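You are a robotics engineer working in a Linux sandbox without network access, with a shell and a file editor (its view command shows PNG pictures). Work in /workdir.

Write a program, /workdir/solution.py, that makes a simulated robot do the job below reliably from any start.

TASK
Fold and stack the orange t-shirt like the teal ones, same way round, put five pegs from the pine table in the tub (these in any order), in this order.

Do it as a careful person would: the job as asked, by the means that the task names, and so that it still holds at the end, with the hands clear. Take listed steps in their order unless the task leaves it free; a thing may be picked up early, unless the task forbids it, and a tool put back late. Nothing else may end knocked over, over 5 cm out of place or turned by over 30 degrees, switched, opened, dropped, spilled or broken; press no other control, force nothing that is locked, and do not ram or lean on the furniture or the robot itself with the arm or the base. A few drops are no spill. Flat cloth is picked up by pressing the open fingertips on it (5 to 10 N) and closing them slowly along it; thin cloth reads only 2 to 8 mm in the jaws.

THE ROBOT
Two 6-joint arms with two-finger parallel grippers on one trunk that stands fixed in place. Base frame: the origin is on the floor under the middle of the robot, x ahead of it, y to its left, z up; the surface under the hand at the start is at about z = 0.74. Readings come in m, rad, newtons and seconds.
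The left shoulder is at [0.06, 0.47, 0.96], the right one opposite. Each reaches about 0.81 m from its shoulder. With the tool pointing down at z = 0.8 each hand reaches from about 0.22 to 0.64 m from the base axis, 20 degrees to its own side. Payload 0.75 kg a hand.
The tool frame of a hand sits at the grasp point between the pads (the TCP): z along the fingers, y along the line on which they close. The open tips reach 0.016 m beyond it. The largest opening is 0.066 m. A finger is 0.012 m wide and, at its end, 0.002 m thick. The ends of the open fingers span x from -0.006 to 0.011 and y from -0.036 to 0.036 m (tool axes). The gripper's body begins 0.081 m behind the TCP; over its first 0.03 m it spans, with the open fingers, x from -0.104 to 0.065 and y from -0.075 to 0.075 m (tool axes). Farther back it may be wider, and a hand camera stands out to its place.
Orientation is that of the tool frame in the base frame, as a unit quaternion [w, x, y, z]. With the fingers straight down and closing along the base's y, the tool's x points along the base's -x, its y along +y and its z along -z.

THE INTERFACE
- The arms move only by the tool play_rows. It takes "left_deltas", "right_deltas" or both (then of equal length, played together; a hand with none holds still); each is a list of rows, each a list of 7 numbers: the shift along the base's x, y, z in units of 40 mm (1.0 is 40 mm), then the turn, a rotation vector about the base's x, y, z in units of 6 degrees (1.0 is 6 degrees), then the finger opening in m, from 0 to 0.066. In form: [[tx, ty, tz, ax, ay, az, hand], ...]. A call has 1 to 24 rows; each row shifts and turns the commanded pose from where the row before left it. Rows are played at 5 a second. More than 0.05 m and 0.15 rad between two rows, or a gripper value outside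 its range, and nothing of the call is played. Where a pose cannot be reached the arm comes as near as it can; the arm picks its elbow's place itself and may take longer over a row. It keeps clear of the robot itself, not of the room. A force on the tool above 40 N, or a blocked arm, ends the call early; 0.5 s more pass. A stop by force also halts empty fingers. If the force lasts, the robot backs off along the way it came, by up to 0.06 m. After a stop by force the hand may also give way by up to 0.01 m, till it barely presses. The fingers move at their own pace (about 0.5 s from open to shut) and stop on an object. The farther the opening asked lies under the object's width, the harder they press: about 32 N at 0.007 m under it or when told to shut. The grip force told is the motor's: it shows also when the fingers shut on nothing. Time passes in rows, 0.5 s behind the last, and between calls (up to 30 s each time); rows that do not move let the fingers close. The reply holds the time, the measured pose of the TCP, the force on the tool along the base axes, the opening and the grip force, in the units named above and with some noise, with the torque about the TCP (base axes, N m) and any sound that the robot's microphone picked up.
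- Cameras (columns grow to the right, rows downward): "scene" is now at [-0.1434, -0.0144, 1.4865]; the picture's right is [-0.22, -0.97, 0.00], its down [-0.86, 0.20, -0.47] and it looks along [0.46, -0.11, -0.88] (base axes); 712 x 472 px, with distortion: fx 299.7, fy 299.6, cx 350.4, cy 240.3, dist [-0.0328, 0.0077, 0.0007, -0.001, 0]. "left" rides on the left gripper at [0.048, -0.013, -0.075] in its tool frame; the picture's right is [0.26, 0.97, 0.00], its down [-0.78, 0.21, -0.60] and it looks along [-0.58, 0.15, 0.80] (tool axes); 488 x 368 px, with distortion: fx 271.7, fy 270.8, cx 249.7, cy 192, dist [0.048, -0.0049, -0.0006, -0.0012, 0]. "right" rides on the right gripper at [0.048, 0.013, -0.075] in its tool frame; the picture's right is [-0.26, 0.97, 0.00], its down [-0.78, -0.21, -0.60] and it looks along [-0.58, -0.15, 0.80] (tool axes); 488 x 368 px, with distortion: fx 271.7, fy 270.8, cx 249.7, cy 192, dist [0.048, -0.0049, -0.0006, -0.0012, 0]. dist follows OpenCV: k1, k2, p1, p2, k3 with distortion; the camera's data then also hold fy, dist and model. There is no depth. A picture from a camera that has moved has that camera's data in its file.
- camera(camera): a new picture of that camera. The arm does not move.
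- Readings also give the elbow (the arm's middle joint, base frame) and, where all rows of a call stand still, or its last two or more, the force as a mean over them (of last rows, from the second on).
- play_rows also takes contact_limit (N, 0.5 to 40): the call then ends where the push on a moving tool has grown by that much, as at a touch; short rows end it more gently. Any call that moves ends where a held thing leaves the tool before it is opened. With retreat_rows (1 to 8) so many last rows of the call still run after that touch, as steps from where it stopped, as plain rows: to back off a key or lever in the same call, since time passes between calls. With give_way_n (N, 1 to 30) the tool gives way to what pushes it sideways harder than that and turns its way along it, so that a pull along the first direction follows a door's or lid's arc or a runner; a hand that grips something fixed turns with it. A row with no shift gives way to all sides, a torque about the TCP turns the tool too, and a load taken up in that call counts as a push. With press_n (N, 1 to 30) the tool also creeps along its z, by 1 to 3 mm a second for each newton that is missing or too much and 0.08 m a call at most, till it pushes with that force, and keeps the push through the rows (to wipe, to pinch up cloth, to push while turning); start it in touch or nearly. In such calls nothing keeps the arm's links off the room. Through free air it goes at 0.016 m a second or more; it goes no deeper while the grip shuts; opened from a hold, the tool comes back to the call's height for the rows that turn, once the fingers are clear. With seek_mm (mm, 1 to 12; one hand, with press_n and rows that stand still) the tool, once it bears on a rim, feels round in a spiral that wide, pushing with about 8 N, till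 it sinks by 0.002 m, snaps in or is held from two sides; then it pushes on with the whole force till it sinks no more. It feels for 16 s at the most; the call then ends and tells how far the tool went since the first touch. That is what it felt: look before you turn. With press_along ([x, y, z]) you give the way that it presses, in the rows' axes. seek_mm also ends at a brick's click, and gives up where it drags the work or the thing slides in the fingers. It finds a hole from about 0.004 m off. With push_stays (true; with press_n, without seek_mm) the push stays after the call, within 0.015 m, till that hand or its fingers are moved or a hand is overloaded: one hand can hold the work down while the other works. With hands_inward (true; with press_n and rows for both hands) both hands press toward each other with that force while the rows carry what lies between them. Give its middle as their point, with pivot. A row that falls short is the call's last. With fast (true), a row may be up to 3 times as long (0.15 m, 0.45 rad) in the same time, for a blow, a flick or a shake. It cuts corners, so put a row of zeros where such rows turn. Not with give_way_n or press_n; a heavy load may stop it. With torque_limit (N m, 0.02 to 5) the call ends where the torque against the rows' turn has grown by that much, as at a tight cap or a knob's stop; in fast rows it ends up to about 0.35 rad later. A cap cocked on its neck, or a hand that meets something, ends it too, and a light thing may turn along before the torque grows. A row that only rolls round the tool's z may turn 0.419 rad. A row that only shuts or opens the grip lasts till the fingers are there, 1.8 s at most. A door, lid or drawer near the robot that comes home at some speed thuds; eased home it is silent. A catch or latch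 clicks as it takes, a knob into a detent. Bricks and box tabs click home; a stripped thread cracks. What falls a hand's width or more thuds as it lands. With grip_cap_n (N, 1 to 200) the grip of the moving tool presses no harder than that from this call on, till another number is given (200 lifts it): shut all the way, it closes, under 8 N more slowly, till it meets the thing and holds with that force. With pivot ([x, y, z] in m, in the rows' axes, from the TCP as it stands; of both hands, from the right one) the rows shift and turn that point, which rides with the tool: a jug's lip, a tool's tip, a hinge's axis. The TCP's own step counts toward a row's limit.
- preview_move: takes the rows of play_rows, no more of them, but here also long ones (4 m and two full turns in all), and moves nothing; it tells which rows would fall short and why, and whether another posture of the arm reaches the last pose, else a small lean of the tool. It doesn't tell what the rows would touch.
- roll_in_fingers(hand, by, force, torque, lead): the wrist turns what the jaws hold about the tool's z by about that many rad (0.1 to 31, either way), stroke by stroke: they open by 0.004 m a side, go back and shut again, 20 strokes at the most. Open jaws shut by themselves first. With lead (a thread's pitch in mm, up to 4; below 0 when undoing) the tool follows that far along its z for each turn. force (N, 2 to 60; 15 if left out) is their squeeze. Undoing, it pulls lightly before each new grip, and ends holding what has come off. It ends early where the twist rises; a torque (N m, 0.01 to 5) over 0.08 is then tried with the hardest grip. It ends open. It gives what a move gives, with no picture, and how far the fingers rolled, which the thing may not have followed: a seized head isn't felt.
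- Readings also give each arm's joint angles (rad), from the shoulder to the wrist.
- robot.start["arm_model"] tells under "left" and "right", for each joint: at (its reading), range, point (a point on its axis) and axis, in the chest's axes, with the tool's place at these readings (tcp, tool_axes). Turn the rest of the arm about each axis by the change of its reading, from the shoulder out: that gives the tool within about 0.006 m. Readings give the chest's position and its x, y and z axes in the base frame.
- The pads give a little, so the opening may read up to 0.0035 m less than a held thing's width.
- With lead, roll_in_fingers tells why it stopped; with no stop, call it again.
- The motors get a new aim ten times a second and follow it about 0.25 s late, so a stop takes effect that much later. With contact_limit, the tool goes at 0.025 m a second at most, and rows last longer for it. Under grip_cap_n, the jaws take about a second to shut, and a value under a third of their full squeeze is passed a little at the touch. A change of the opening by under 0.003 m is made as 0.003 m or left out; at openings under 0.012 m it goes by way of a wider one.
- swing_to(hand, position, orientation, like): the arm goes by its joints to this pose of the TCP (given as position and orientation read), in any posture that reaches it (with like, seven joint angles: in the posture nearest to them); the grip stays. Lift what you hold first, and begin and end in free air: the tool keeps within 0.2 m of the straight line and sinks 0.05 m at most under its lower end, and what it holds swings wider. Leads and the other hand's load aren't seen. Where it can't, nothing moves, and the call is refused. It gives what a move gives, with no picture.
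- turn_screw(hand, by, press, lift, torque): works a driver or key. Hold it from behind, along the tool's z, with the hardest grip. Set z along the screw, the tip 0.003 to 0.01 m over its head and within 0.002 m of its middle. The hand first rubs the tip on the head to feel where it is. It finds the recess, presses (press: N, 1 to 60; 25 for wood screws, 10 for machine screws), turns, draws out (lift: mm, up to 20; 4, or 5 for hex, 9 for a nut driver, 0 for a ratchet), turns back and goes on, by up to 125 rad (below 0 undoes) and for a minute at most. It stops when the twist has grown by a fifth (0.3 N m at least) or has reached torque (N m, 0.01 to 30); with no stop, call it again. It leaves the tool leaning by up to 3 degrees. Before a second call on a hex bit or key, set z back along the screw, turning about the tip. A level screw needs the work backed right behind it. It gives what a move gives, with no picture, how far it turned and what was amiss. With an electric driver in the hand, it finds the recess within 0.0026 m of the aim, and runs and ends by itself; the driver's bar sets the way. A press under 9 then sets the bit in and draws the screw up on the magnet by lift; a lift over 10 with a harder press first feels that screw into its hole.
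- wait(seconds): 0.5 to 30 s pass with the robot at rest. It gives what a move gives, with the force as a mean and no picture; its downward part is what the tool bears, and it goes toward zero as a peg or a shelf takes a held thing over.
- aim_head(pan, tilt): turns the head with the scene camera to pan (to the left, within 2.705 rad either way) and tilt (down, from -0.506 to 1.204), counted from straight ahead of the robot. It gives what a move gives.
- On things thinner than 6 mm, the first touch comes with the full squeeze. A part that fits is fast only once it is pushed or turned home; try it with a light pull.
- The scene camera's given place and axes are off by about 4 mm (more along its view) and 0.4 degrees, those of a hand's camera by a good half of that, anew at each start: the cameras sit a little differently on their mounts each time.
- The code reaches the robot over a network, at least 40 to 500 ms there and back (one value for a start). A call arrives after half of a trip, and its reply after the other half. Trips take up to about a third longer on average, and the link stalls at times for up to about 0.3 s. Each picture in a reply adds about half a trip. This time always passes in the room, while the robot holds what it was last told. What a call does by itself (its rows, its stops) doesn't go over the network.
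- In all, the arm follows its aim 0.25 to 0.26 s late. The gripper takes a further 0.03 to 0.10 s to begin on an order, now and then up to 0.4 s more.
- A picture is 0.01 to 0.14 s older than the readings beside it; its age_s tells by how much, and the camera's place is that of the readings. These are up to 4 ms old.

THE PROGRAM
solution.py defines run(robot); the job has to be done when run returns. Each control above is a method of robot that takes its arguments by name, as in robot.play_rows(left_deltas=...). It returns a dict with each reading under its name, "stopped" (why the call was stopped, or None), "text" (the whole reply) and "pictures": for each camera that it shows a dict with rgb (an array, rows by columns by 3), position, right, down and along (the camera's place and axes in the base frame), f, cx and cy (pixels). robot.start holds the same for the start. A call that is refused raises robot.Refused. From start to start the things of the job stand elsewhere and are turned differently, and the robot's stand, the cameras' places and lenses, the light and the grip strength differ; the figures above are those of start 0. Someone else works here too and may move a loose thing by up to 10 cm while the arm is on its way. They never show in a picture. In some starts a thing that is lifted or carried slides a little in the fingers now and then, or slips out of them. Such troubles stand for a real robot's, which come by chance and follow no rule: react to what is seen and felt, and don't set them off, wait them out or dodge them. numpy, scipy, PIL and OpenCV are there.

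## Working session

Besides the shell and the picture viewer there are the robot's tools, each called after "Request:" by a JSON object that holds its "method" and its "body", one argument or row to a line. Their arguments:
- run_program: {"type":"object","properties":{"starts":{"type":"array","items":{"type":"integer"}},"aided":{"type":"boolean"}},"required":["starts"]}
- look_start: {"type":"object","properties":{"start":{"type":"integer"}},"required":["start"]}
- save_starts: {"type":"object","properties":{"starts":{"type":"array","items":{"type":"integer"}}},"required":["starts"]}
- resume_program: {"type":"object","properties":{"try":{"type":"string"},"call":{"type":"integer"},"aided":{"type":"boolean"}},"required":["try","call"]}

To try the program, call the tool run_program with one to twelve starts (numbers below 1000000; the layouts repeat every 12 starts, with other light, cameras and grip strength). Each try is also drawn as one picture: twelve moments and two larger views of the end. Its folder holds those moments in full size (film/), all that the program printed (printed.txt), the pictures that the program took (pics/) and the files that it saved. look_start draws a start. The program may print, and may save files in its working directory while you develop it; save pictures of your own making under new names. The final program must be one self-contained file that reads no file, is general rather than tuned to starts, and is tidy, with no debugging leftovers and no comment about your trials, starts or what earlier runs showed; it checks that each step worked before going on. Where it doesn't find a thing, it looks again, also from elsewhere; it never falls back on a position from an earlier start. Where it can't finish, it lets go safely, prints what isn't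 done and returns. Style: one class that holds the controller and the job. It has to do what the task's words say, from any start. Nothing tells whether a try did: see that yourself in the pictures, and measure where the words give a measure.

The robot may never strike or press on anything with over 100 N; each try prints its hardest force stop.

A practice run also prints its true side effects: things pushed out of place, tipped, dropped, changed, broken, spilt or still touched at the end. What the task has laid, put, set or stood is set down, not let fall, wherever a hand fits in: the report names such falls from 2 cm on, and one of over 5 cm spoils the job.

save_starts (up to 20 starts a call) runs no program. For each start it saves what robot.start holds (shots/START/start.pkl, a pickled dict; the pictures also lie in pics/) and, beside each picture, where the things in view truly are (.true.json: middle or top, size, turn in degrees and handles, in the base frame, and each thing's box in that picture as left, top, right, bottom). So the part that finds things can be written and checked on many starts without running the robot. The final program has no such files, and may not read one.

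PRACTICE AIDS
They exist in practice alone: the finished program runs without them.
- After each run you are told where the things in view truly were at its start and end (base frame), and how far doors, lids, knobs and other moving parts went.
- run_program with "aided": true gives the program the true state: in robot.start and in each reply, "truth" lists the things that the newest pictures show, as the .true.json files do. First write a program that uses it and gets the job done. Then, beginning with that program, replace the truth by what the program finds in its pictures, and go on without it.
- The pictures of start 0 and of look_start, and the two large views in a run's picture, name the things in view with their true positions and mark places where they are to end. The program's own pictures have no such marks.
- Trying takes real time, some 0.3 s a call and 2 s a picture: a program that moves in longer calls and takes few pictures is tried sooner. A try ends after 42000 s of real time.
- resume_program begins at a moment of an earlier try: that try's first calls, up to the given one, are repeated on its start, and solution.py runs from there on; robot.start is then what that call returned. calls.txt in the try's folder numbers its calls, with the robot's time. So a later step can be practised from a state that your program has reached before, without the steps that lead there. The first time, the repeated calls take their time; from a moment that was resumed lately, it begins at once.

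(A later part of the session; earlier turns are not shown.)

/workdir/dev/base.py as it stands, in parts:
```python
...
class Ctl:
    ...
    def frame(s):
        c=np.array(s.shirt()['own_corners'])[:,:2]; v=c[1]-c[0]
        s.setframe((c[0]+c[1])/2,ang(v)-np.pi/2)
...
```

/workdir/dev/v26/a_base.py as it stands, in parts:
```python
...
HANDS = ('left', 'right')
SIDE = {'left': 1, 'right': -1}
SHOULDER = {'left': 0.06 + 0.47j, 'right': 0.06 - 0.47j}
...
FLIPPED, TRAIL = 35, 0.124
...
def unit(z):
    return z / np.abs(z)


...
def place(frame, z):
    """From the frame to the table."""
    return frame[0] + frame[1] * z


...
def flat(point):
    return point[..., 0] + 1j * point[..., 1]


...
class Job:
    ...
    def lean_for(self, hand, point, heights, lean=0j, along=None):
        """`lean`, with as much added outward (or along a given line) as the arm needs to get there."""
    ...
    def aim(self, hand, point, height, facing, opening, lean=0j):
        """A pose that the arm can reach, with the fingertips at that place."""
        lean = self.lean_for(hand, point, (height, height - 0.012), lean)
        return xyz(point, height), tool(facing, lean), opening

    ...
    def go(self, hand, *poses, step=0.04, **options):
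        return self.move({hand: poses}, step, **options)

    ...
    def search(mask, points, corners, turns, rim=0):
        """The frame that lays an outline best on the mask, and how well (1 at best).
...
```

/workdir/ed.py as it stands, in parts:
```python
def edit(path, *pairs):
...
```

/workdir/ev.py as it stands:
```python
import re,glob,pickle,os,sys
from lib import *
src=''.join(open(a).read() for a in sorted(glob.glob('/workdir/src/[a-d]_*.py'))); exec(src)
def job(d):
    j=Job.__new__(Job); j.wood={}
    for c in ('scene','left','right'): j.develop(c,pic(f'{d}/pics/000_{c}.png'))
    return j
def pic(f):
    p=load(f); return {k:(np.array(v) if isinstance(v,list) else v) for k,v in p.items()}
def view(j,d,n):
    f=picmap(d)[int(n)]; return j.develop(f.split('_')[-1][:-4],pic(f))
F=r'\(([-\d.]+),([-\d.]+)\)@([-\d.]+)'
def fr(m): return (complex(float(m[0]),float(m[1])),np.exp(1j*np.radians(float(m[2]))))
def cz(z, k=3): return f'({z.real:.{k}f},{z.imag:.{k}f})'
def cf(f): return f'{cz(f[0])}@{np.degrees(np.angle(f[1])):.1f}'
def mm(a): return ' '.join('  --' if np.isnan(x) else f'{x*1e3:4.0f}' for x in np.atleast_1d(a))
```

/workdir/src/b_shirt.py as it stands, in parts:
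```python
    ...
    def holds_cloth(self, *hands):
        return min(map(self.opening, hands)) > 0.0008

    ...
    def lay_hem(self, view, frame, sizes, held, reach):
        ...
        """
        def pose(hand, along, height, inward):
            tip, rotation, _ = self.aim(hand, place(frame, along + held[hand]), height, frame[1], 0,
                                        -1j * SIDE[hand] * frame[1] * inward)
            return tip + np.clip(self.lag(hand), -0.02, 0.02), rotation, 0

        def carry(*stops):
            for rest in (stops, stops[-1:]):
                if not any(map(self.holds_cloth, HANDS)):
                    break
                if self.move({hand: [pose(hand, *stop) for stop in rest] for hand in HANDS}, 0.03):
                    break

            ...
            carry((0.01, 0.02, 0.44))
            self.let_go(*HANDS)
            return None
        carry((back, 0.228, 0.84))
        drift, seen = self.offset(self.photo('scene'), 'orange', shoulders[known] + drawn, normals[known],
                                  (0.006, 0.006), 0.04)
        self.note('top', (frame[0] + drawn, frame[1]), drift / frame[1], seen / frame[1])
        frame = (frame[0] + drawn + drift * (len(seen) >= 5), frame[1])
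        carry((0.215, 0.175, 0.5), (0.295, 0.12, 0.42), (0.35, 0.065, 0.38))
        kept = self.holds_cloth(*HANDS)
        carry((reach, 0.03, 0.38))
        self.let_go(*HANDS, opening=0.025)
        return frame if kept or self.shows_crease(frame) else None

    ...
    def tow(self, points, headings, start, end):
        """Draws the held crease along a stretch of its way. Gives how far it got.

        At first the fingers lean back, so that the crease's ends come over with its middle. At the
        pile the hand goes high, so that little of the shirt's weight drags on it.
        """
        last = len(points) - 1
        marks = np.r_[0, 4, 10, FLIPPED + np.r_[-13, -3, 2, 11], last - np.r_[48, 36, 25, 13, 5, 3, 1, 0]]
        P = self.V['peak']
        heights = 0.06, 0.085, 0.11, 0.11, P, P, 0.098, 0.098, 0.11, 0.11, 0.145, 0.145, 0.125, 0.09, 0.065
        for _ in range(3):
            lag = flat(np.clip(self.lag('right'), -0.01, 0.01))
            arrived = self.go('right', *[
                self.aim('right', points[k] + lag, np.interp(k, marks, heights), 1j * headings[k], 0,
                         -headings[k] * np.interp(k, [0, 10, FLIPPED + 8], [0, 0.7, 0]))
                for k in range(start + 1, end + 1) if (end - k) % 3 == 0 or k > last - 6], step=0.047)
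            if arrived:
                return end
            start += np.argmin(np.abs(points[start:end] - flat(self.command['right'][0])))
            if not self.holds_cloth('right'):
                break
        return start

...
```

View /tmp/a.png

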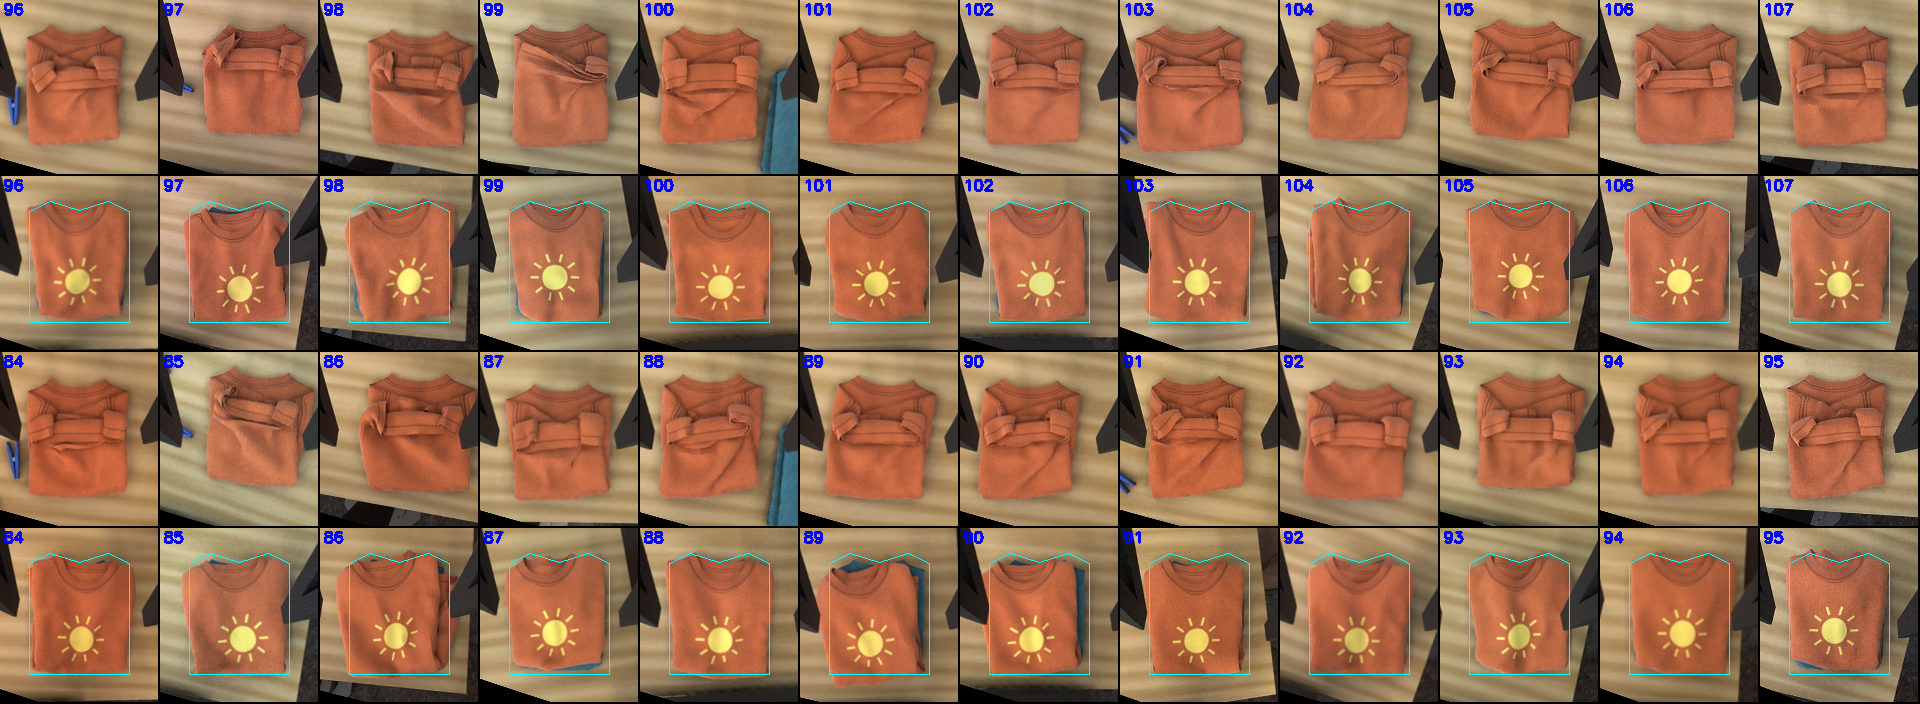

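```bash
cd /workdir && python3 hem.py 031 042 051 | cut -c1-75; RES=0.0015 python3 sn.py /tmp/a.png 051 108,109,115,116,120,121,127,128 strip 8; grep -A24 'SNAP strip' runs/051_start108/log.txt | cut -c1-150 | tail -22;  grep '^lay_hem\|^take_hem\|SHIRT top\|SNAP top' runs/051_start108/log.txt | cut -c1-170
```

```text
031 84   71  -59 |   65  -64   -3  -94  -89 |    3   -1   -3 |   81  -66  -
031 85   53  -48 |   36  -68   -2  -84  -37 |  -17  -20  -18 |   44  -78   
031 86   52  -66 |   29  -85   -8  -86  -76 |  -23  -28  -27 |   61 -126   
031 87   57  -56 |   58  -64    6 -101  -97 |   19  -23  -30 |    3  -71   
031 88   58  -47 |   54  -46   -8  -80 -103 |    4   -0   -2 |   61  -48   
031 89   56  -62 |   54  -59   -6  -84  -92 |   -6  -15  -15 |   49  -75   
031 90   49  -49 |   59  -42   -7  -87  -91 |    7   15   13 |   76  -38   
031 91   67  -39 |   57  -38  -11  -91  -78 |   -8   11    8 |   57  -61   
031 92   72  -54 |   69  -59   -2  -94  -91 |    3  -14  -18 |   40  -71   
031 93   70  -54 |   68  -52   -1 -107  -96 |   -7  -19  -15 |   31  -56   
031 94   63  -48 |   57  -52   -2 -109  -92 |   -3  -11  -14 |   28  -67   
031 95   58  -52 |   59  -54    1  -95  -94 |   -6  -22  -23 |   18  -71   
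042 96   48  -53 |   66  -46    1  -75  -92 |   15   13   13 |   81  -53   
042 97   61  -25 |   45  -30   -3  -73  -10 |   12    8    9 |   59  -33   
042 98   50  -52 |   36  -66    1  -97  -50 |  -21  -26  -26 |   79  -91   
042 99   66  -49 |   61  -54   -4  -84  -40 |   20   19   15 |   33  -58   
042 100   57  -57 |   66  -59   -5  -92  -92 |   17    3   -0 |   76  -72  
042 101   63  -51 |   65  -55   -1  -80  -94 |    3    1   -3 |   49  -51  
042 102   65  -45 |   60  -53  -10  -91  -79 |    8   -6   -6 |   53  -66  
042 103   65  -61 |   68  -53    4  -91  -66 |    3    3    6 |   75  -69  
042 104   70  -44 |   52  -48   -9  -79  -90 |   -8   -5   -5 |   61  -54  
042 105   49  -51 |   60  -41   -5 -104  -72 |   -1    8    8 |   56  -52  
042 106   61  -66 |   58  -70   -3 -107  -83 |  -13  -19  -18 |   58  -85  
042 107   61  -49 |   64  -49   -4  -98  -94 |   -1  -10  -14 |   43  -60  
051 108   70  -57 |   58  -64  -18  -87  -87 |    2    2   -1 |   82  -68  
051 109   65  -42 |   43  -73   -4  -83  -39 |   32  -29  -32 |   20  -87  
051 115   73  -58 |   66  -54    1  -94  -86 |    6  -19  -22 |   41  -65  
051 116   64  -55 |   65  -51   -6  -87  -81 |   11    3   -1 |   64  -63  
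051 120   71  -59 |   71  -56   -3  -84  -91 |    8   12   12 |   79  -68  
051 121   56  -56 |   56  -63    1  -86  -57 |   13  -19  -21 |   55  -87  
051 127   62  -55 |   69  -55   -0  -83  -96 |    7  -15  -21 |   77  -71  
051 128   66  -55 |   68  -41   -2  -63  -11 |  -27  -52  -56 |   69  -71  
051 132   65  -55 |   56  -60   -2  -89  -93 |   31  -62  -68 |   21  -77  
051 133   53  -46 |   45  -73   -0  -79  -50 |   43  -57  -62 |  -26  -76  
051 139   67  -61 |   71  -54   -0  -89  -84 |    8  -33  -42 |   64  -79  
051 140   68  -52 |   69  -59   -0  -92  -94 |   17   -9  -13 |   90  -79  
       strip A,B | packet A,B,neck, uA,uB | mid flip,across,late | end A,B,
  63  -54   60  -54   -3  -88  -88    3  -10  -14   58  -69   -0    6    6
   7    8   10   11    5   10   24   15   19   20   25   16   11    5    4
[ 0.1 -0.2  0.3  0.2 -0.3  0.2 -0.1 -0.4  0.5  0.5  1.   0.1 -0.2 -0.4
  0.1]
   NOTE #49 corner -1 0.006-0.003j
pinch     #50 t=96/650 l tip=[0.269,-0.118,0.023] lag=[5,-8,11] L=24 F=[3,-6,6] o=50.0 g=0 
pinch     #50 t=96/650 r tip=[0.288,-0.255,0.038] lag=[9,3,-4] L=25 F=[3,0,6] o=49.6 g=0 
   PEEK #51 left orange 23 [10, 13] (-5.8,-10.7)
   PEEK #52 right orange 24 [10, 14] (2.9,-1.6)
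pinch     #53 t=98/656 l tip=[0.266,-0.131,0.023] lag=[2,-5,7] L=25 F=[-6,18,5] o=50.0 g=0 
pinch     #53 t=98/656 r tip=[0.299,-0.256,0.034] lag=[0,3,-4] L=26 F=[-1,-2,6] o=49.6 g=0 
press     #54 t=99/666 l tip=[0.267,-0.137,0.013] lag=[2,-1,0] L=26 F=[-9,26,10] o=50.3 g=1 
press     #54 t=99/666 r tip=[0.3,-0.254,0.013] lag=[0,1,-6] L=26 F=[-8,-11,22] o=50.0 g=0 
press     #55 t=100/679 l tip=[0.267,-0.138,0.013] lag=[1,0,-5] L=26 F=[-9,27,14] o=50.7 g=2 
pinch     #56 t=102/713 l tip=[0.267,-0.142,0.005] lag=[1,4,-7] L=27 F=[-7,21,11] o=3.8 g=21 
pinch     #56 t=102/713 r tip=[0.303,-0.251,0.004] lag=[-3,-2,-8] L=26 F=[-9,-6,18] o=7.2 g=4 
pinch     #57 t=105/749 r tip=[0.303,-0.251,0.005] lag=[-3,-2,-9] L=26 F=[-2,0,2] o=4.9 g=25 
pinch     #58 t=106/768 l tip=[0.265,-0.136,0.006] lag=[3,-2,4] L=25 F=[3,-6,-5] o=3.8 g=22 
pinch     #58 t=106/768 r tip=[0.3,-0.252,0.015] lag=[-1,-1,-6] L=26 F=[8,3,-11] o=4.7 g=25 
take_hem  #59 t=107/786 l tip=[0.278,-0.13,0.025] lag=[0,-6,14] L=24 F=[-1,3,-9] o=3.8 g=21 
take_hem  #59 t=107/786 r tip=[0.31,-0.25,0.043] lag=[0,-1,-5] L=26 F=[-3,1,-12] o=4.7 g=25 
lay_hem   #60 t=109/811 l tip=[0.242,-0.139,0.124] lag=[5,-8,20] L=29 F=[10,-27,-5] o=3.8 g=22 
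lay_hem   #60 t=109/811 r tip=[0.272,-0.262,0.128] lag=[7,3,-3] L=32 F=[12,7,-7] o=4.7 g=25 
lay_hem   #61 t=110/835 l tip=[0.184,-0.158,0.228] lag=[3,-2,20] L=46 F=[6,-26,1] o=3.8 g=20 
lay_hem   #61 t=110/835 r tip=[0.217,-0.269,0.228] lag=[4,2,-3] L=49 F=[11,5,-2] o=4.7 g=25 
   PEEK #62 scene orange 78 [10, 23] (-13.3,-12.5)
take_hem  #59 t=107/786 l tip=[0.278,-0.13,0.025] lag=[0,-6,14] L=24 F=[-1,3,-9] o=3.8 g=21 
take_hem  #59 t=107/786 r tip=[0.31,-0.25,0.043] lag=[0,-1,-5] L=26 F=[-3,1,-12] o=4.7 g=25 
lay_hem   #60 t=109/811 l tip=[0.242,-0.139,0.124] lag=[5,-8,20] L=29 F=[10,-27,-5] o=3.8 g=22 
lay_hem   #60 t=109/811 r tip=[0.272,-0.262,0.128] lag=[7,3,-3] L=32 F=[12,7,-7] o=4.7 g=25 
lay_hem   #61 t=110/835 l tip=[0.184,-0.158,0.228] lag=[3,-2,20] L=46 F=[6,-26,1] o=3.8 g=20 
lay_hem   #61 t=110/835 r tip=[0.217,-0.269,0.228] lag=[4,2,-3] L=49 F=[11,5,-2] o=4.7 g=25 
   SNAP top 62 (0.057,-0.231)@10.5 drift (-15,-10)
   SHIRT top own (0.152,-0.069,0.226) (0.149,0.051,0.224) (0.361,-0.049,0.018) (0.356,0.046,0.014) neck (0.425,-0.010,0.002) top 0.240 mid (0.263,-0.008,0.071)
lay_hem   #63 t=114/881 l tip=[0.375,-0.125,0.077] lag=[-1,-4,8] L=28 F=[-16,25,2] o=3.6 g=21 
lay_hem   #63 t=114/881 r tip=[0.407,-0.244,0.066] lag=[0,1,-3] L=23 F=[-12,-3,3] o=4.6 g=25 
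lay_hem   #64 t=115/899 l tip=[0.364,-0.127,0.026] lag=[5,-5,12] L=27 F=[-3,8,6] o=3.6 g=21 
lay_hem   #64 t=115/899 r tip=[0.395,-0.246,0.026] lag=[8,3,1] L=22 F=[3,1,7] o=4.6 g=26 
```

View /tmp/a.png

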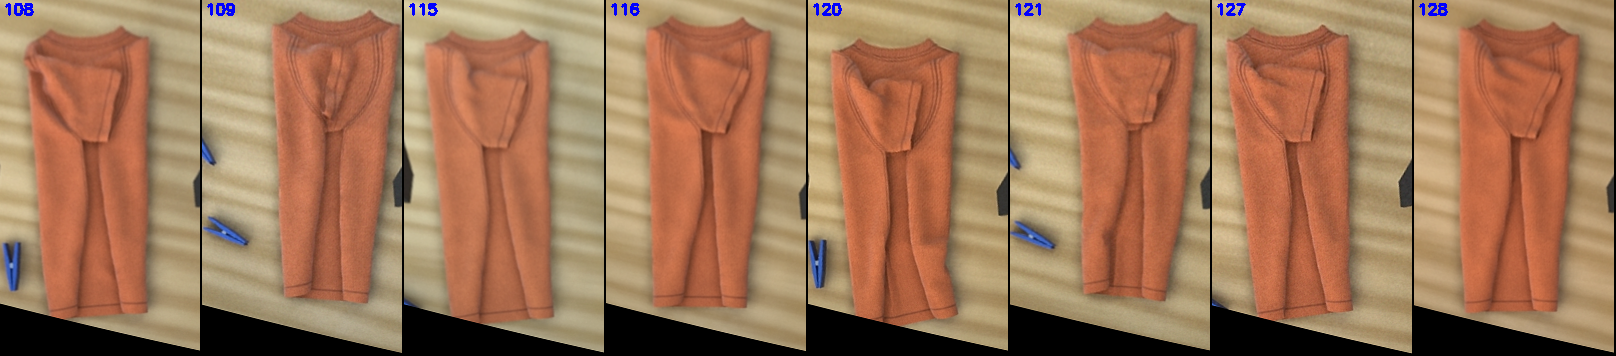

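```bash
cd /workdir && python3 - <<'E'
from ed import edit
edit('src/b_shirt.py',
('''        for _ in range(3):
            lag = flat(np.clip(self.lag('right'), -0.01, 0.01))''','''            if arrived:'''),
'''
        def pose(k):
            point, height = points[k] + flat(np.clip(self.lag('right'), -0.01, 0.01)), np.interp(k, marks, heights)
            along = np.interp(k, [FLIPPED + 3, FLIPPED + 20], [headings[0], unit(point - SHOULDER['right'])])
            back = -headings[k] * np.interp(k, [0, 10, FLIPPED + 8], [0, 0.7, 0])
            lean = self.lean_for('right', point, (height,), back, unit(along))
            return self.aim('right', point, height, 1j * headings[k], 0, lean)

        for _ in range(3):
            ahead = [pose(k) for k in range(start + 1, end + 1) if (end - k) % 3 == 0 or k > last - 6]
''',
'''            if arrived:''','''            if self.go('right', *ahead, step=0.047):''',
'''        def pose(hand, along, height, inward):
            tip, rotation, _ = self.aim(hand, place(frame, along + held[hand]), height, frame[1], 0,
                                        -1j * SIDE[hand] * frame[1] * inward)
''',
'''        def pose(hand, along, height, inward):
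            narrower = np.interp(along, [0.2, 0.35], [0, self.V['narrow'][hand]]) * SIDE[hand]
            tip, rotation, _ = self.aim(hand, place(frame, along + held[hand] - 1j * narrower), height, frame[1], 0,
                                        -1j * SIDE[hand] * frame[1] * inward)
''')
E
cat > src/v28.py <<'E'
BASE = dict(peak=0.11, twist=12, only='shirt')
A, B = dict(right=0.011, left=0.006), dict(right=0.018, left=0.013)
def variant(n):
    k = [144, 145, 151, 152, 156, 157, 163, 164, 168, 169, 175, 176].index(n)
    return dict(peak=(0.11, 0.135)[(k + k // 4) % 2], narrow=(A, B)[k // 4 == 1 or k in (8, 11)])
E
cat > gap.py <<'E'
# smallest distance between the two grippers' bodies when laying the hem
from ev import *
for sep in (0.122,0.105,0.09,0.075):
  for lean in (0.38,0.44,0.5):
    r=[]
    for back,halfw in ((0.097,0.075),(0.127,0.075)):
        r.append(2*(sep/2+back*np.sin(lean)-halfw*np.cos(lean)))
    print(sep,lean,mm(r))
E
python3 gap.py; for d in runs/042_* runs/051_*; do grep '^lay_hem' $d/log.txt | tail -2 | python3 -c "
import sys,re,numpy as np
p=[np.array(eval(re.search(r'tip=(\S+)',l)[1])) for l in sys.stdin]; print(round(1e3*np.linalg.norm(p[0]-p[1])),end=' ')"; done
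```

```text
0.122 0.38   55   77
0.122 0.44   69   94
0.122 0.5   83  112
0.105 0.38   38   60
0.105 0.44   52   77
0.105 0.5   66   95
0.09 0.38   23   45
0.09 0.44   37   62
0.09 0.5   51   80
0.075 0.38    8   30
0.075 0.44   22   47
0.075 0.5   36   65
127 119 124 141 134 138 120 129 108 111 114 117 123 96 142 127 129 100 130 131 118 90 127 136 
```

Request:
{"method": "save_starts", "body": {
  "starts": [144,145,151,152,156,157,163,164,168,169,175,176]
}}

```text
shots/144: start.pkl, pics/000_scene.true.json, pics/000_right.true.json, pics/000_left.true.json
shots/145: start.pkl, pics/000_scene.true.json, pics/000_right.true.json, pics/000_left.true.json
shots/151: start.pkl, pics/000_scene.true.json, pics/000_right.true.json, pics/000_left.true.json
shots/152: start.pkl, pics/000_scene.true.json, pics/000_right.true.json, pics/000_left.true.json
shots/156: start.pkl, pics/000_scene.true.json, pics/000_right.true.json, pics/000_left.true.json
shots/157: start.pkl, pics/000_scene.true.json, pics/000_right.true.json, pics/000_left.true.json
shots/163: start.pkl, pics/000_scene.true.json, pics/000_right.true.json, pics/000_left.true.json
shots/164: start.pkl, pics/000_scene.true.json, pics/000_right.true.json, pics/000_left.true.json
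shots/168: start.pkl, pics/000_scene.true.json, pics/000_right.true.json, pics/000_left.true.json
shots/169: start.pkl, pics/000_scene.true.json, pics/000_right.true.json, pics/000_left.true.json
shots/175: start.pkl, pics/000_scene.true.json, pics/000_right.true.json, pics/000_left.true.json
shots/176: start.pkl, pics/000_scene.true.json, pics/000_right.true.json, pics/000_left.true.json
```

```bash
cd /workdir && python3 - <<'E'
from ed import edit
edit('src/b_shirt.py',
'''        carry((0.215, 0.175, 0.5), (0.295, 0.12, 0.42), (0.35, 0.065, 0.38))
        kept = self.holds_cloth(*HANDS)
        carry((reach, 0.03, 0.38))
''','''        I = 0.38 + 4.5 * sum(self.V['narrow'].values())
        carry((0.215, 0.175, 0.5), (0.295, 0.12, I), (0.35, 0.065, I))
        kept = self.holds_cloth(*HANDS)
        carry((reach, 0.03, I))
''')
E
python3 mk.py v28.py && python3 dry.py 144,157,3,4 2>&1 | tail -20;  grep '^tow' /tmp/log.txt
```

```text
the shirt does not lie square on the pile
144 rows 1177 3344983137966714311
the shirt does not lie square on the pile
157 rows 1154 5421282955142990582
Traceback (most recent call last):
  File "/workdir/dry.py", line 36, in <module>
    g['run'](f); print(n,'rows',f.rows,f.trace)
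    ~~~~~~~~^^^
  File "<string>", line 1294, in run
  File "<string>", line 1301, in variant
ValueError: 3 is not in list
```

Request:
{"method": "run_program", "body": {
  "starts": [144,145,151,152,156,157,163,164,168,169,175,176],
  "aided": true
}}

```text
start 144: the program ran to its end; ended at 212 s after 122 calls; force stops 0; side effects: none; picture: runs/053_start144/film.png
truly, at the start (base frame, m): orange t-shirt middle [0.441, -0.265, 0.742], its own corners (two of the hem, then the upper outer ends) [[0.228, -0.454, 0.742], [0.193, -0.123, 0.742], [0.529, -0.001, 0.743], [0.582, -0.504, 0.743]], the middle of its top edge [0.643, -0.243, 0.742], 100% lying open; peg middle [0.304, 0.161, 0.748], turned 112.0 degrees; peg tub top [0.739, 0.26, 0.744], turned 75.0 degrees; peg middle [0.327, -0.06, 0.748], turned -169.0 degrees; peg middle [0.59, 0.117, 0.748], turned -60.0 degrees; peg middle [0.236, 0.002, 0.748], turned 89.0 degrees; peg middle [0.469, 0.12, 0.748], turned -23.0 degrees; tub middle [0.739, 0.26, 0.762], turned 75.0 degrees
truly, at the end (base frame, m): orange t-shirt middle [0.353, -0.616, 0.795], its own corners (two of the hem, then the upper outer ends) [[0.428, -0.566, 0.786], [0.429, -0.678, 0.788], [0.4, -0.559, 0.797], [0.41, -0.654, 0.795]], the middle of its top edge [0.464, -0.618, 0.783], 26% lying open; peg middle [0.304, 0.161, 0.748], turned 112.0 degrees; peg tub top [0.739, 0.26, 0.744], turned 75.0 degrees; peg middle [0.327, -0.06, 0.748], turned -169.0 degrees; peg middle [0.59, 0.117, 0.748], turned -60.0 degrees; peg middle [0.236, 0.002, 0.748], turned 89.0 degrees; peg middle [0.469, 0.12, 0.748], turned -23.0 degrees; folded teal t-shirt middle [0.356, -0.616, 0.771], turned -90.0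 degrees; folded teal t-shirt middle [0.355, -0.613, 0.75], turned -93.0 degrees

start 145: the program ran to its end; ended at 268 s after 143 calls; force stops 0; side effects: none; picture: runs/053_start145/film.png
truly, at the start (base frame, m): orange t-shirt middle [0.441, -0.264, 0.742], its own corners (two of the hem, then the upper outer ends) [[0.228, -0.454, 0.742], [0.193, -0.123, 0.742], [0.529, -0.001, 0.743], [0.582, -0.503, 0.743]], the middle of its top edge [0.643, -0.243, 0.742], 100% lying open; peg middle [0.417, 0.182, 0.748], turned -141.0 degrees; peg tub top [0.699, 0.211, 0.744], turned -175.0 degrees; peg middle [0.51, 0.152, 0.748], turned 153.0 degrees; peg middle [0.346, -0.03, 0.748], turned -105.0 degrees; peg middle [0.472, 0.042, 0.748], turned -131.0 degrees; peg middle [0.368, 0.058, 0.748], turned -47.0 degrees
truly, at the end (base frame, m): orange t-shirt middle [0.362, -0.655, 0.794], its own corners (two of the hem, then the upper outer ends) [[0.445, -0.596, 0.794], [0.428, -0.71, 0.787], [0.421, -0.6, 0.794], [0.424, -0.672, 0.791]], the middle of its top edge [0.471, -0.627, 0.782], 28% lying open; peg middle [0.417, 0.182, 0.748], turned -141.0 degrees; peg tub top [0.699, 0.211, 0.744], turned -175.0 degrees; peg middle [0.51, 0.152, 0.748], turned 153.0 degrees; peg middle [0.346, -0.03, 0.748], turned -105.0 degrees; peg middle [0.472, 0.042, 0.748], turned -131.0 degrees; peg middle [0.368, 0.058, 0.748], turned -47.0 degrees; folded teal t-shirt middle [0.361, -0.651, 0.771], turned -80.0 degrees; folded teal t-shirt middle [0.36, -0.642, 0.75], turned -83.0 degrees

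start 151: the program ran to its end; ended at 224 s after 130 calls; force stops 0; side effects: none; picture: runs/053_start151/film.png
truly, at the start (base frame, m): orange t-shirt middle [0.456, -0.265, 0.742], its own corners (two of the hem, then the upper outer ends) [[0.253, -0.466, 0.742], [0.201, -0.137, 0.742], [0.53, 0.002, 0.743], [0.609, -0.497, 0.743]], the middle of its top edge [0.656, -0.234, 0.742], 100% lying open; peg middle [0.279, -0.047, 0.748], turned 59.0 degrees; peg tub top [0.727, 0.302, 0.744], turned -100.0 degrees; peg middle [0.403, 0.048, 0.748], turned -93.0 degrees; peg middle [0.268, 0.188, 0.748], turned -10.0 degrees; peg middle [0.536, 0.031, 0.748], turned -4.0 degrees; peg middle [0.574, 0.121, 0.748], turned 94.0 degrees
truly, at the end (base frame, m): orange t-shirt middle [0.357, -0.649, 0.793], its own corners (two of the hem, then the upper outer ends) [[0.458, -0.632, 0.788], [0.413, -0.735, 0.787], [0.409, -0.617, 0.793], [0.402, -0.694, 0.79]], the middle of its top edge [0.467, -0.666, 0.783], 28% lying open; peg middle [0.279, -0.047, 0.748], turned 59.0 degrees; peg tub top [0.727, 0.302, 0.744], turned -100.0 degrees; peg middle [0.403, 0.048, 0.748], turned -93.0 degrees; peg middle [0.268, 0.188, 0.748], turned -10.0 degrees; peg middle [0.536, 0.031, 0.748], turned -4.0 degrees; peg middle [0.574, 0.121, 0.748], turned 94.0 degrees; folded teal t-shirt middle [0.367, -0.649, 0.771], turned -97.0 degrees; folded teal t-shirt middle [0.365, -0.651, 0.75], turned -99.0 degrees
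truly, parts that move: top dark chest of drawers dark drawer slides from 0 (shut) to 313 (open) mm: 0 at the start, 0 to 0 on the way, 0 at the end

start 152: the program ran to its end; ended at 217 s after 122 calls; force stops 0; side effects: none; picture: runs/053_start152/film.png
truly, at the start (base frame, m): orange t-shirt middle [0.441, -0.265, 0.742], its own corners (two of the hem, then the upper outer ends) [[0.228, -0.454, 0.742], [0.193, -0.123, 0.742], [0.529, -0.001, 0.743], [0.582, -0.504, 0.743]], the middle of its top edge [0.643, -0.243, 0.742], 100% lying open; peg middle [0.479, 0.058, 0.748], turned 35.0 degrees; peg tub top [0.687, 0.298, 0.744], turned 105.0 degrees; peg middle [0.379, 0.184, 0.748], turned -112.0 degrees; peg middle [0.361, 0.087, 0.748], turned -169.0 degrees; peg middle [0.577, 0.062, 0.748], turned 154.0 degrees; peg middle [0.347, 0.01, 0.748], turned 170.0 degrees
truly, at the end (base frame, m): orange t-shirt middle [0.351, -0.628, 0.793], its own corners (two of the hem, then the upper outer ends) [[0.397, -0.533, 0.791], [0.433, -0.678, 0.787], [0.384, -0.557, 0.798], [0.415, -0.645, 0.791]], the middle of its top edge [0.466, -0.602, 0.783], 28% lying open; peg middle [0.479, 0.058, 0.748], turned 35.0 degrees; peg tub top [0.687, 0.298, 0.744], turned 105.0 degrees; peg middle [0.379, 0.184, 0.748], turned -112.0 degrees; peg middle [0.361, 0.087, 0.748], turned -169.0 degrees; peg middle [0.577, 0.062, 0.748], turned 154.0 degrees; peg middle [0.347, 0.01, 0.748], turned 170.0 degrees; folded teal t-shirt middle [0.36, -0.629, 0.771], turned -72.0 degrees; folded teal t-shirt middle [0.358, -0.623, 0.75], turned -74.0 degrees

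start 156: the program ran to its end; ended at 181 s after 119 calls; force stops 0; side effects: none; picture: runs/053_start156/film.png
truly, at the start (base frame, m): orange t-shirt middle [0.441, -0.265, 0.742], its own corners (two of the hem, then the upper outer ends) [[0.228, -0.454, 0.742], [0.193, -0.123, 0.742], [0.529, -0.001, 0.743], [0.582, -0.504, 0.743]], the middle of its top edge [0.643, -0.243, 0.742], 100% lying open; peg middle [0.304, 0.161, 0.748], turned 112.0 degrees; peg tub top [0.739, 0.26, 0.744], turned 75.0 degrees; peg middle [0.327, -0.06, 0.748], turned -169.0 degrees; peg middle [0.59, 0.117, 0.748], turned -60.0 degrees; peg middle [0.236, 0.002, 0.748], turned 89.0 degrees; peg middle [0.469, 0.12, 0.748], turned -23.0 degrees
truly, at the end (base frame, m): orange t-shirt middle [0.348, -0.62, 0.795], its own corners (two of the hem, then the upper outer ends) [[0.437, -0.594, 0.789], [0.432, -0.681, 0.788], [0.394, -0.563, 0.799], [0.39, -0.662, 0.793]], the middle of its top edge [0.456, -0.618, 0.785], 26% lying open; peg middle [0.304, 0.161, 0.748], turned 112.0 degrees; peg tub top [0.739, 0.26, 0.744], turned 75.0 degrees; peg middle [0.327, -0.06, 0.748], turned -169.0 degrees; peg middle [0.59, 0.117, 0.748], turned -60.0 degrees; peg middle [0.236, 0.002, 0.748], turned 89.0 degrees; peg middle [0.469, 0.12, 0.748], turned -23.0 degrees; folded teal t-shirt middle [0.356, -0.615, 0.771], turned -90.0 degrees; folded teal t-shirt middle [0.355, -0.613, 0.75], turned -93.0 degrees

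start 157: the program ran to its end; ended at 247 s after 150 calls; force stops 0; side effects: none; picture: runs/053_start157/film.png
truly, at the start (base frame, m): orange t-shirt middle [0.441, -0.265, 0.742], its own corners (two of the hem, then the upper outer ends) [[0.228, -0.454, 0.742], [0.193, -0.123, 0.742], [0.529, -0.001, 0.743], [0.582, -0.504, 0.743]], the middle of its top edge [0.643, -0.243, 0.742], 100% lying open; peg middle [0.417, 0.182, 0.748], turned -141.0 degrees; peg tub top [0.699, 0.21, 0.744], turned -175.0 degrees; peg middle [0.51, 0.151, 0.748], turned 153.0 degrees; peg middle [0.346, -0.03, 0.748], turned -105.0 degrees; peg middle [0.472, 0.042, 0.748], turned -131.0 degrees; peg middle [0.368, 0.057, 0.748], turned -48.0 degrees; tub middle [0.699, 0.21, 0.762], turned -175.0 degrees
truly, at the end (base frame, m): orange t-shirt middle [0.356, -0.662, 0.794], its own corners (two of the hem, then the upper outer ends) [[0.456, -0.597, 0.789], [0.45, -0.731, 0.793], [0.347, -0.667, 0.786], [0.398, -0.695, 0.797]], the middle of its top edge [0.457, -0.638, 0.787], 28% lying open; peg middle [0.417, 0.182, 0.748], turned -141.0 degrees; peg tub top [0.699, 0.21, 0.744], turned -175.0 degrees; peg middle [0.51, 0.151, 0.748], turned 153.0 degrees; peg middle [0.346, -0.03, 0.748], turned -105.0 degrees; peg middle [0.472, 0.042, 0.748], turned -131.0 degrees; peg middle [0.368, 0.057, 0.748], turned -48.0 degrees; folded teal t-shirt middle [0.36, -0.652, 0.771], turned -81.0 degrees; folded teal t-shirt middle [0.36, -0.642, 0.75], turned -83.0 degrees

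start 163: the program ran to its end; ended at 242 s after 143 calls; force stops 0; side effects: none; picture: runs/053_start163/film.png
truly, at the start (base frame, m): orange t-shirt middle [0.456, -0.265, 0.742], its own corners (two of the hem, then the upper outer ends) [[0.253, -0.466, 0.742], [0.201, -0.137, 0.742], [0.53, 0.002, 0.743], [0.609, -0.497, 0.743]], the middle of its top edge [0.656, -0.234, 0.742], 100% lying open; peg middle [0.279, -0.047, 0.748], turned 59.0 degrees; peg tub top [0.727, 0.302, 0.744], turned -100.0 degrees; peg middle [0.403, 0.048, 0.748], turned -93.0 degrees; peg middle [0.268, 0.188, 0.748], turned -10.0 degrees; peg middle [0.536, 0.031, 0.748], turned -4.0 degrees; peg middle [0.574, 0.121, 0.748], turned 94.0 degrees
truly, at the end (base frame, m): orange t-shirt middle [0.366, -0.656, 0.794], its own corners (two of the hem, then the upper outer ends) [[0.46, -0.641, 0.787], [0.427, -0.748, 0.775], [0.416, -0.605, 0.792], [0.402, -0.713, 0.798]], the middle of its top edge [0.476, -0.649, 0.805], 27% lying open; peg middle [0.28, -0.042, 0.748], turned 66.0 degrees; peg tub top [0.727, 0.302, 0.744], turned -100.0 degrees; peg middle [0.403, 0.048, 0.748], turned -93.0 degrees; peg middle [0.268, 0.188, 0.748], turned -10.0 degrees; peg middle [0.536, 0.031, 0.748], turned -4.0 degrees; peg middle [0.574, 0.121, 0.748], turned 94.0 degrees; folded teal t-shirt middle [0.366, -0.644, 0.771], turned -92.0 degrees; folded teal t-shirt middle [0.365, -0.651, 0.75], turned -99.0 degrees
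truly, parts that move: top dark chest of drawers dark drawer slides from 0 (shut) to 313 (open) mm: 0 at the start, 0 to 0 on the way, 0 at the end

start 164: the program ran to its end; ended at 207 s after 123 calls; force stops 0; side effects: none; picture: runs/053_start164/film.png
truly, at the start (base frame, m): orange t-shirt middle [0.441, -0.265, 0.742], its own corners (two of the hem, then the upper outer ends) [[0.228, -0.454, 0.742], [0.193, -0.123, 0.742], [0.529, -0.001, 0.743], [0.582, -0.504, 0.743]], the middle of its top edge [0.643, -0.243, 0.742], 100% lying open; peg middle [0.479, 0.058, 0.748], turned 35.0 degrees; peg tub top [0.687, 0.298, 0.744], turned 105.0 degrees; peg middle [0.379, 0.184, 0.748], turned -112.0 degrees; peg middle [0.361, 0.087, 0.748], turned -169.0 degrees; peg middle [0.577, 0.062, 0.748], turned 154.0 degrees; peg middle [0.347, 0.01, 0.748], turned 170.0 degrees; tub middle [0.687, 0.298, 0.762], turned 105.0 degrees
truly, at the end (base frame, m): orange t-shirt middle [0.354, -0.638, 0.794], its own corners (two of the hem, then the upper outer ends) [[0.433, -0.597, 0.788], [0.445, -0.682, 0.787], [0.394, -0.582, 0.8], [0.416, -0.647, 0.791]], the middle of its top edge [0.453, -0.601, 0.783], 27% lying open; peg middle [0.479, 0.058, 0.748], turned 35.0 degrees; peg tub top [0.687, 0.298, 0.744], turned 105.0 degrees; peg middle [0.379, 0.184, 0.748], turned -112.0 degrees; peg middle [0.361, 0.087, 0.748], turned -169.0 degrees; peg middle [0.577, 0.062, 0.748], turned 154.0 degrees; peg middle [0.347, 0.01, 0.748], turned 170.0 degrees; folded teal t-shirt middle [0.36, -0.629, 0.771], turned -72.0 degrees; folded teal t-shirt middle [0.358, -0.623, 0.75], turned -74.0 degrees

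start 168: the program ran to its end; ended at 193 s after 123 calls; force stops 0; side effects: none; picture: runs/053_start168/film.png
truly, at the start (base frame, m): orange t-shirt middle [0.441, -0.264, 0.742], its own corners (two of the hem, then the upper outer ends) [[0.228, -0.454, 0.742], [0.193, -0.123, 0.742], [0.529, -0.001, 0.743], [0.582, -0.503, 0.743]], the middle of its top edge [0.643, -0.243, 0.742], 100% lying open; peg middle [0.304, 0.161, 0.748], turned 112.0 degrees; peg tub top [0.739, 0.26, 0.744], turned 75.0 degrees; peg middle [0.327, -0.059, 0.748], turned -169.0 degrees; peg middle [0.59, 0.117, 0.748], turned -60.0 degrees; peg middle [0.236, 0.002, 0.748], turned 89.0 degrees; peg middle [0.469, 0.12, 0.748], turned -23.0 degrees; tub middle [0.739, 0.26, 0.762], turned 75.0 degrees
truly, at the end (base frame, m): orange t-shirt middle [0.35, -0.617, 0.795], its own corners (two of the hem, then the upper outer ends) [[0.429, -0.594, 0.796], [0.42, -0.687, 0.787], [0.405, -0.585, 0.797], [0.402, -0.669, 0.801]], the middle of its top edge [0.462, -0.611, 0.789], 27% lying open; peg middle [0.304, 0.161, 0.748], turned 112.0 degrees; peg tub top [0.739, 0.26, 0.744], turned 75.0 degrees; peg middle [0.327, -0.059, 0.748], turned -169.0 degrees; peg middle [0.59, 0.117, 0.748], turned -60.0 degrees; peg middle [0.236, 0.002, 0.748], turned 89.0 degrees; peg middle [0.469, 0.12, 0.748], turned -23.0 degrees; folded teal t-shirt middle [0.357, -0.615, 0.771], turned -90.0 degrees; folded teal t-shirt middle [0.355, -0.613, 0.75], turned -93.0 degrees

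start 169: the program ran to its end; ended at 193 s after 126 calls; force stops 0; side effects: none; picture: runs/053_start169/film.png
truly, at the start (base frame, m): orange t-shirt middle [0.441, -0.265, 0.742], its own corners (two of the hem, then the upper outer ends) [[0.228, -0.454, 0.742], [0.193, -0.123, 0.742], [0.529, -0.001, 0.743], [0.582, -0.504, 0.743]], the middle of its top edge [0.643, -0.243, 0.742], 100% lying open; peg middle [0.417, 0.182, 0.748], turned -141.0 degrees; peg tub top [0.699, 0.21, 0.744], turned -175.0 degrees; peg middle [0.51, 0.151, 0.748], turned 153.0 degrees; peg middle [0.346, -0.03, 0.748], turned -105.0 degrees; peg middle [0.472, 0.042, 0.748], turned -131.0 degrees; peg middle [0.368, 0.057, 0.748], turned -48.0 degrees
truly, at the end (base frame, m): orange t-shirt middle [0.357, -0.654, 0.794], its own corners (two of the hem, then the upper outer ends) [[0.446, -0.582, 0.788], [0.441, -0.712, 0.787], [0.386, -0.631, 0.787], [0.413, -0.666, 0.798]], the middle of its top edge [0.457, -0.623, 0.789], 28% lying open; peg middle [0.417, 0.182, 0.748], turned -141.0 degrees; peg tub top [0.699, 0.21, 0.744], turned -175.0 degrees; peg middle [0.51, 0.151, 0.748], turned 153.0 degrees; peg middle [0.346, -0.03, 0.748], turned -105.0 degrees; peg middle [0.472, 0.042, 0.748], turned -131.0 degrees; peg middle [0.368, 0.057, 0.748], turned -48.0 degrees; folded teal t-shirt middle [0.36, -0.651, 0.771], turned -80.0 degrees; folded teal t-shirt middle [0.36, -0.642, 0.75], turned -83.0 degrees

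start 175: the program ran to its end; ended at 234 s after 121 calls; force stops 0; side effects: none; picture: runs/053_start175/film.png
truly, at the start (base frame, m): orange t-shirt middle [0.456, -0.265, 0.742], its own corners (two of the hem, then the upper outer ends) [[0.253, -0.466, 0.742], [0.201, -0.137, 0.742], [0.53, 0.002, 0.743], [0.609, -0.497, 0.743]], the middle of its top edge [0.656, -0.234, 0.742], 100% lying open; peg middle [0.279, -0.047, 0.748], turned 59.0 degrees; peg tub top [0.727, 0.302, 0.744], turned -100.0 degrees; peg middle [0.403, 0.048, 0.748], turned -93.0 degrees; peg middle [0.268, 0.188, 0.748], turned -10.0 degrees; peg middle [0.536, 0.031, 0.748], turned -4.0 degrees; peg middle [0.574, 0.121, 0.748], turned 94.0 degrees; tub middle [0.727, 0.302, 0.762], turned -100.0 degrees
truly, at the end (base frame, m): orange t-shirt middle [0.358, -0.643, 0.793], its own corners (two of the hem, then the upper outer ends) [[0.458, -0.614, 0.788], [0.436, -0.729, 0.788], [0.409, -0.595, 0.797], [0.397, -0.685, 0.791]], the middle of its top edge [0.47, -0.654, 0.783], 28% lying open; peg middle [0.28, -0.045, 0.748], turned 59.0 degrees; peg tub top [0.727, 0.302, 0.744], turned -100.0 degrees; peg middle [0.403, 0.048, 0.748], turned -93.0 degrees; peg middle [0.268, 0.188, 0.748], turned -10.0 degrees; peg middle [0.536, 0.031, 0.748], turned -4.0 degrees; peg middle [0.574, 0.121, 0.748], turned 94.0 degrees; folded teal t-shirt middle [0.367, -0.649, 0.771], turned -97.0 degrees; folded teal t-shirt middle [0.365, -0.651, 0.75], turned -99.0 degrees
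truly, parts that move: top dark chest of drawers dark drawer slides from 0 (shut) to 313 (open) mm: 0 at the start, 0 to 0 on the way, 0 at the end

start 176: the program ran to its end; ended at 193 s after 124 calls; force stops 0; side effects: none; picture: runs/053_start176/film.png
truly, at the start (base frame, m): orange t-shirt middle [0.441, -0.265, 0.742], its own corners (two of the hem, then the upper outer ends) [[0.228, -0.454, 0.742], [0.193, -0.123, 0.742], [0.529, -0.001, 0.743], [0.582, -0.504, 0.743]], the middle of its top edge [0.643, -0.243, 0.742], 100% lying open; peg middle [0.479, 0.058, 0.748], turned 35.0 degrees; peg tub top [0.687, 0.298, 0.744], turned 105.0 degrees; peg middle [0.379, 0.184, 0.748], turned -112.0 degrees; peg middle [0.361, 0.087, 0.748], turned -169.0 degrees; peg middle [0.577, 0.062, 0.748], turned 154.0 degrees; peg middle [0.347, 0.01, 0.748], turned 170.0 degrees
truly, at the end (base frame, m): orange t-shirt middle [0.355, -0.631, 0.794], its own corners (two of the hem, then the upper outer ends) [[0.428, -0.591, 0.788], [0.446, -0.637, 0.798], [0.383, -0.571, 0.797], [0.417, -0.635, 0.801]], the middle of its top edge [0.453, -0.593, 0.785], 28% lying open; peg middle [0.479, 0.058, 0.748], turned 35.0 degrees; peg tub top [0.687, 0.298, 0.744], turned 105.0 degrees; peg middle [0.379, 0.184, 0.748], turned -112.0 degrees; peg middle [0.361, 0.087, 0.748], turned -169.0 degrees; peg middle [0.577, 0.062, 0.748], turned 154.0 degrees; peg middle [0.347, 0.01, 0.748], turned 170.0 degrees; folded teal t-shirt middle [0.36, -0.629, 0.771], turned -72.0 degrees; folded teal t-shirt middle [0.358, -0.623, 0.75], turned -74.0 degrees
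```

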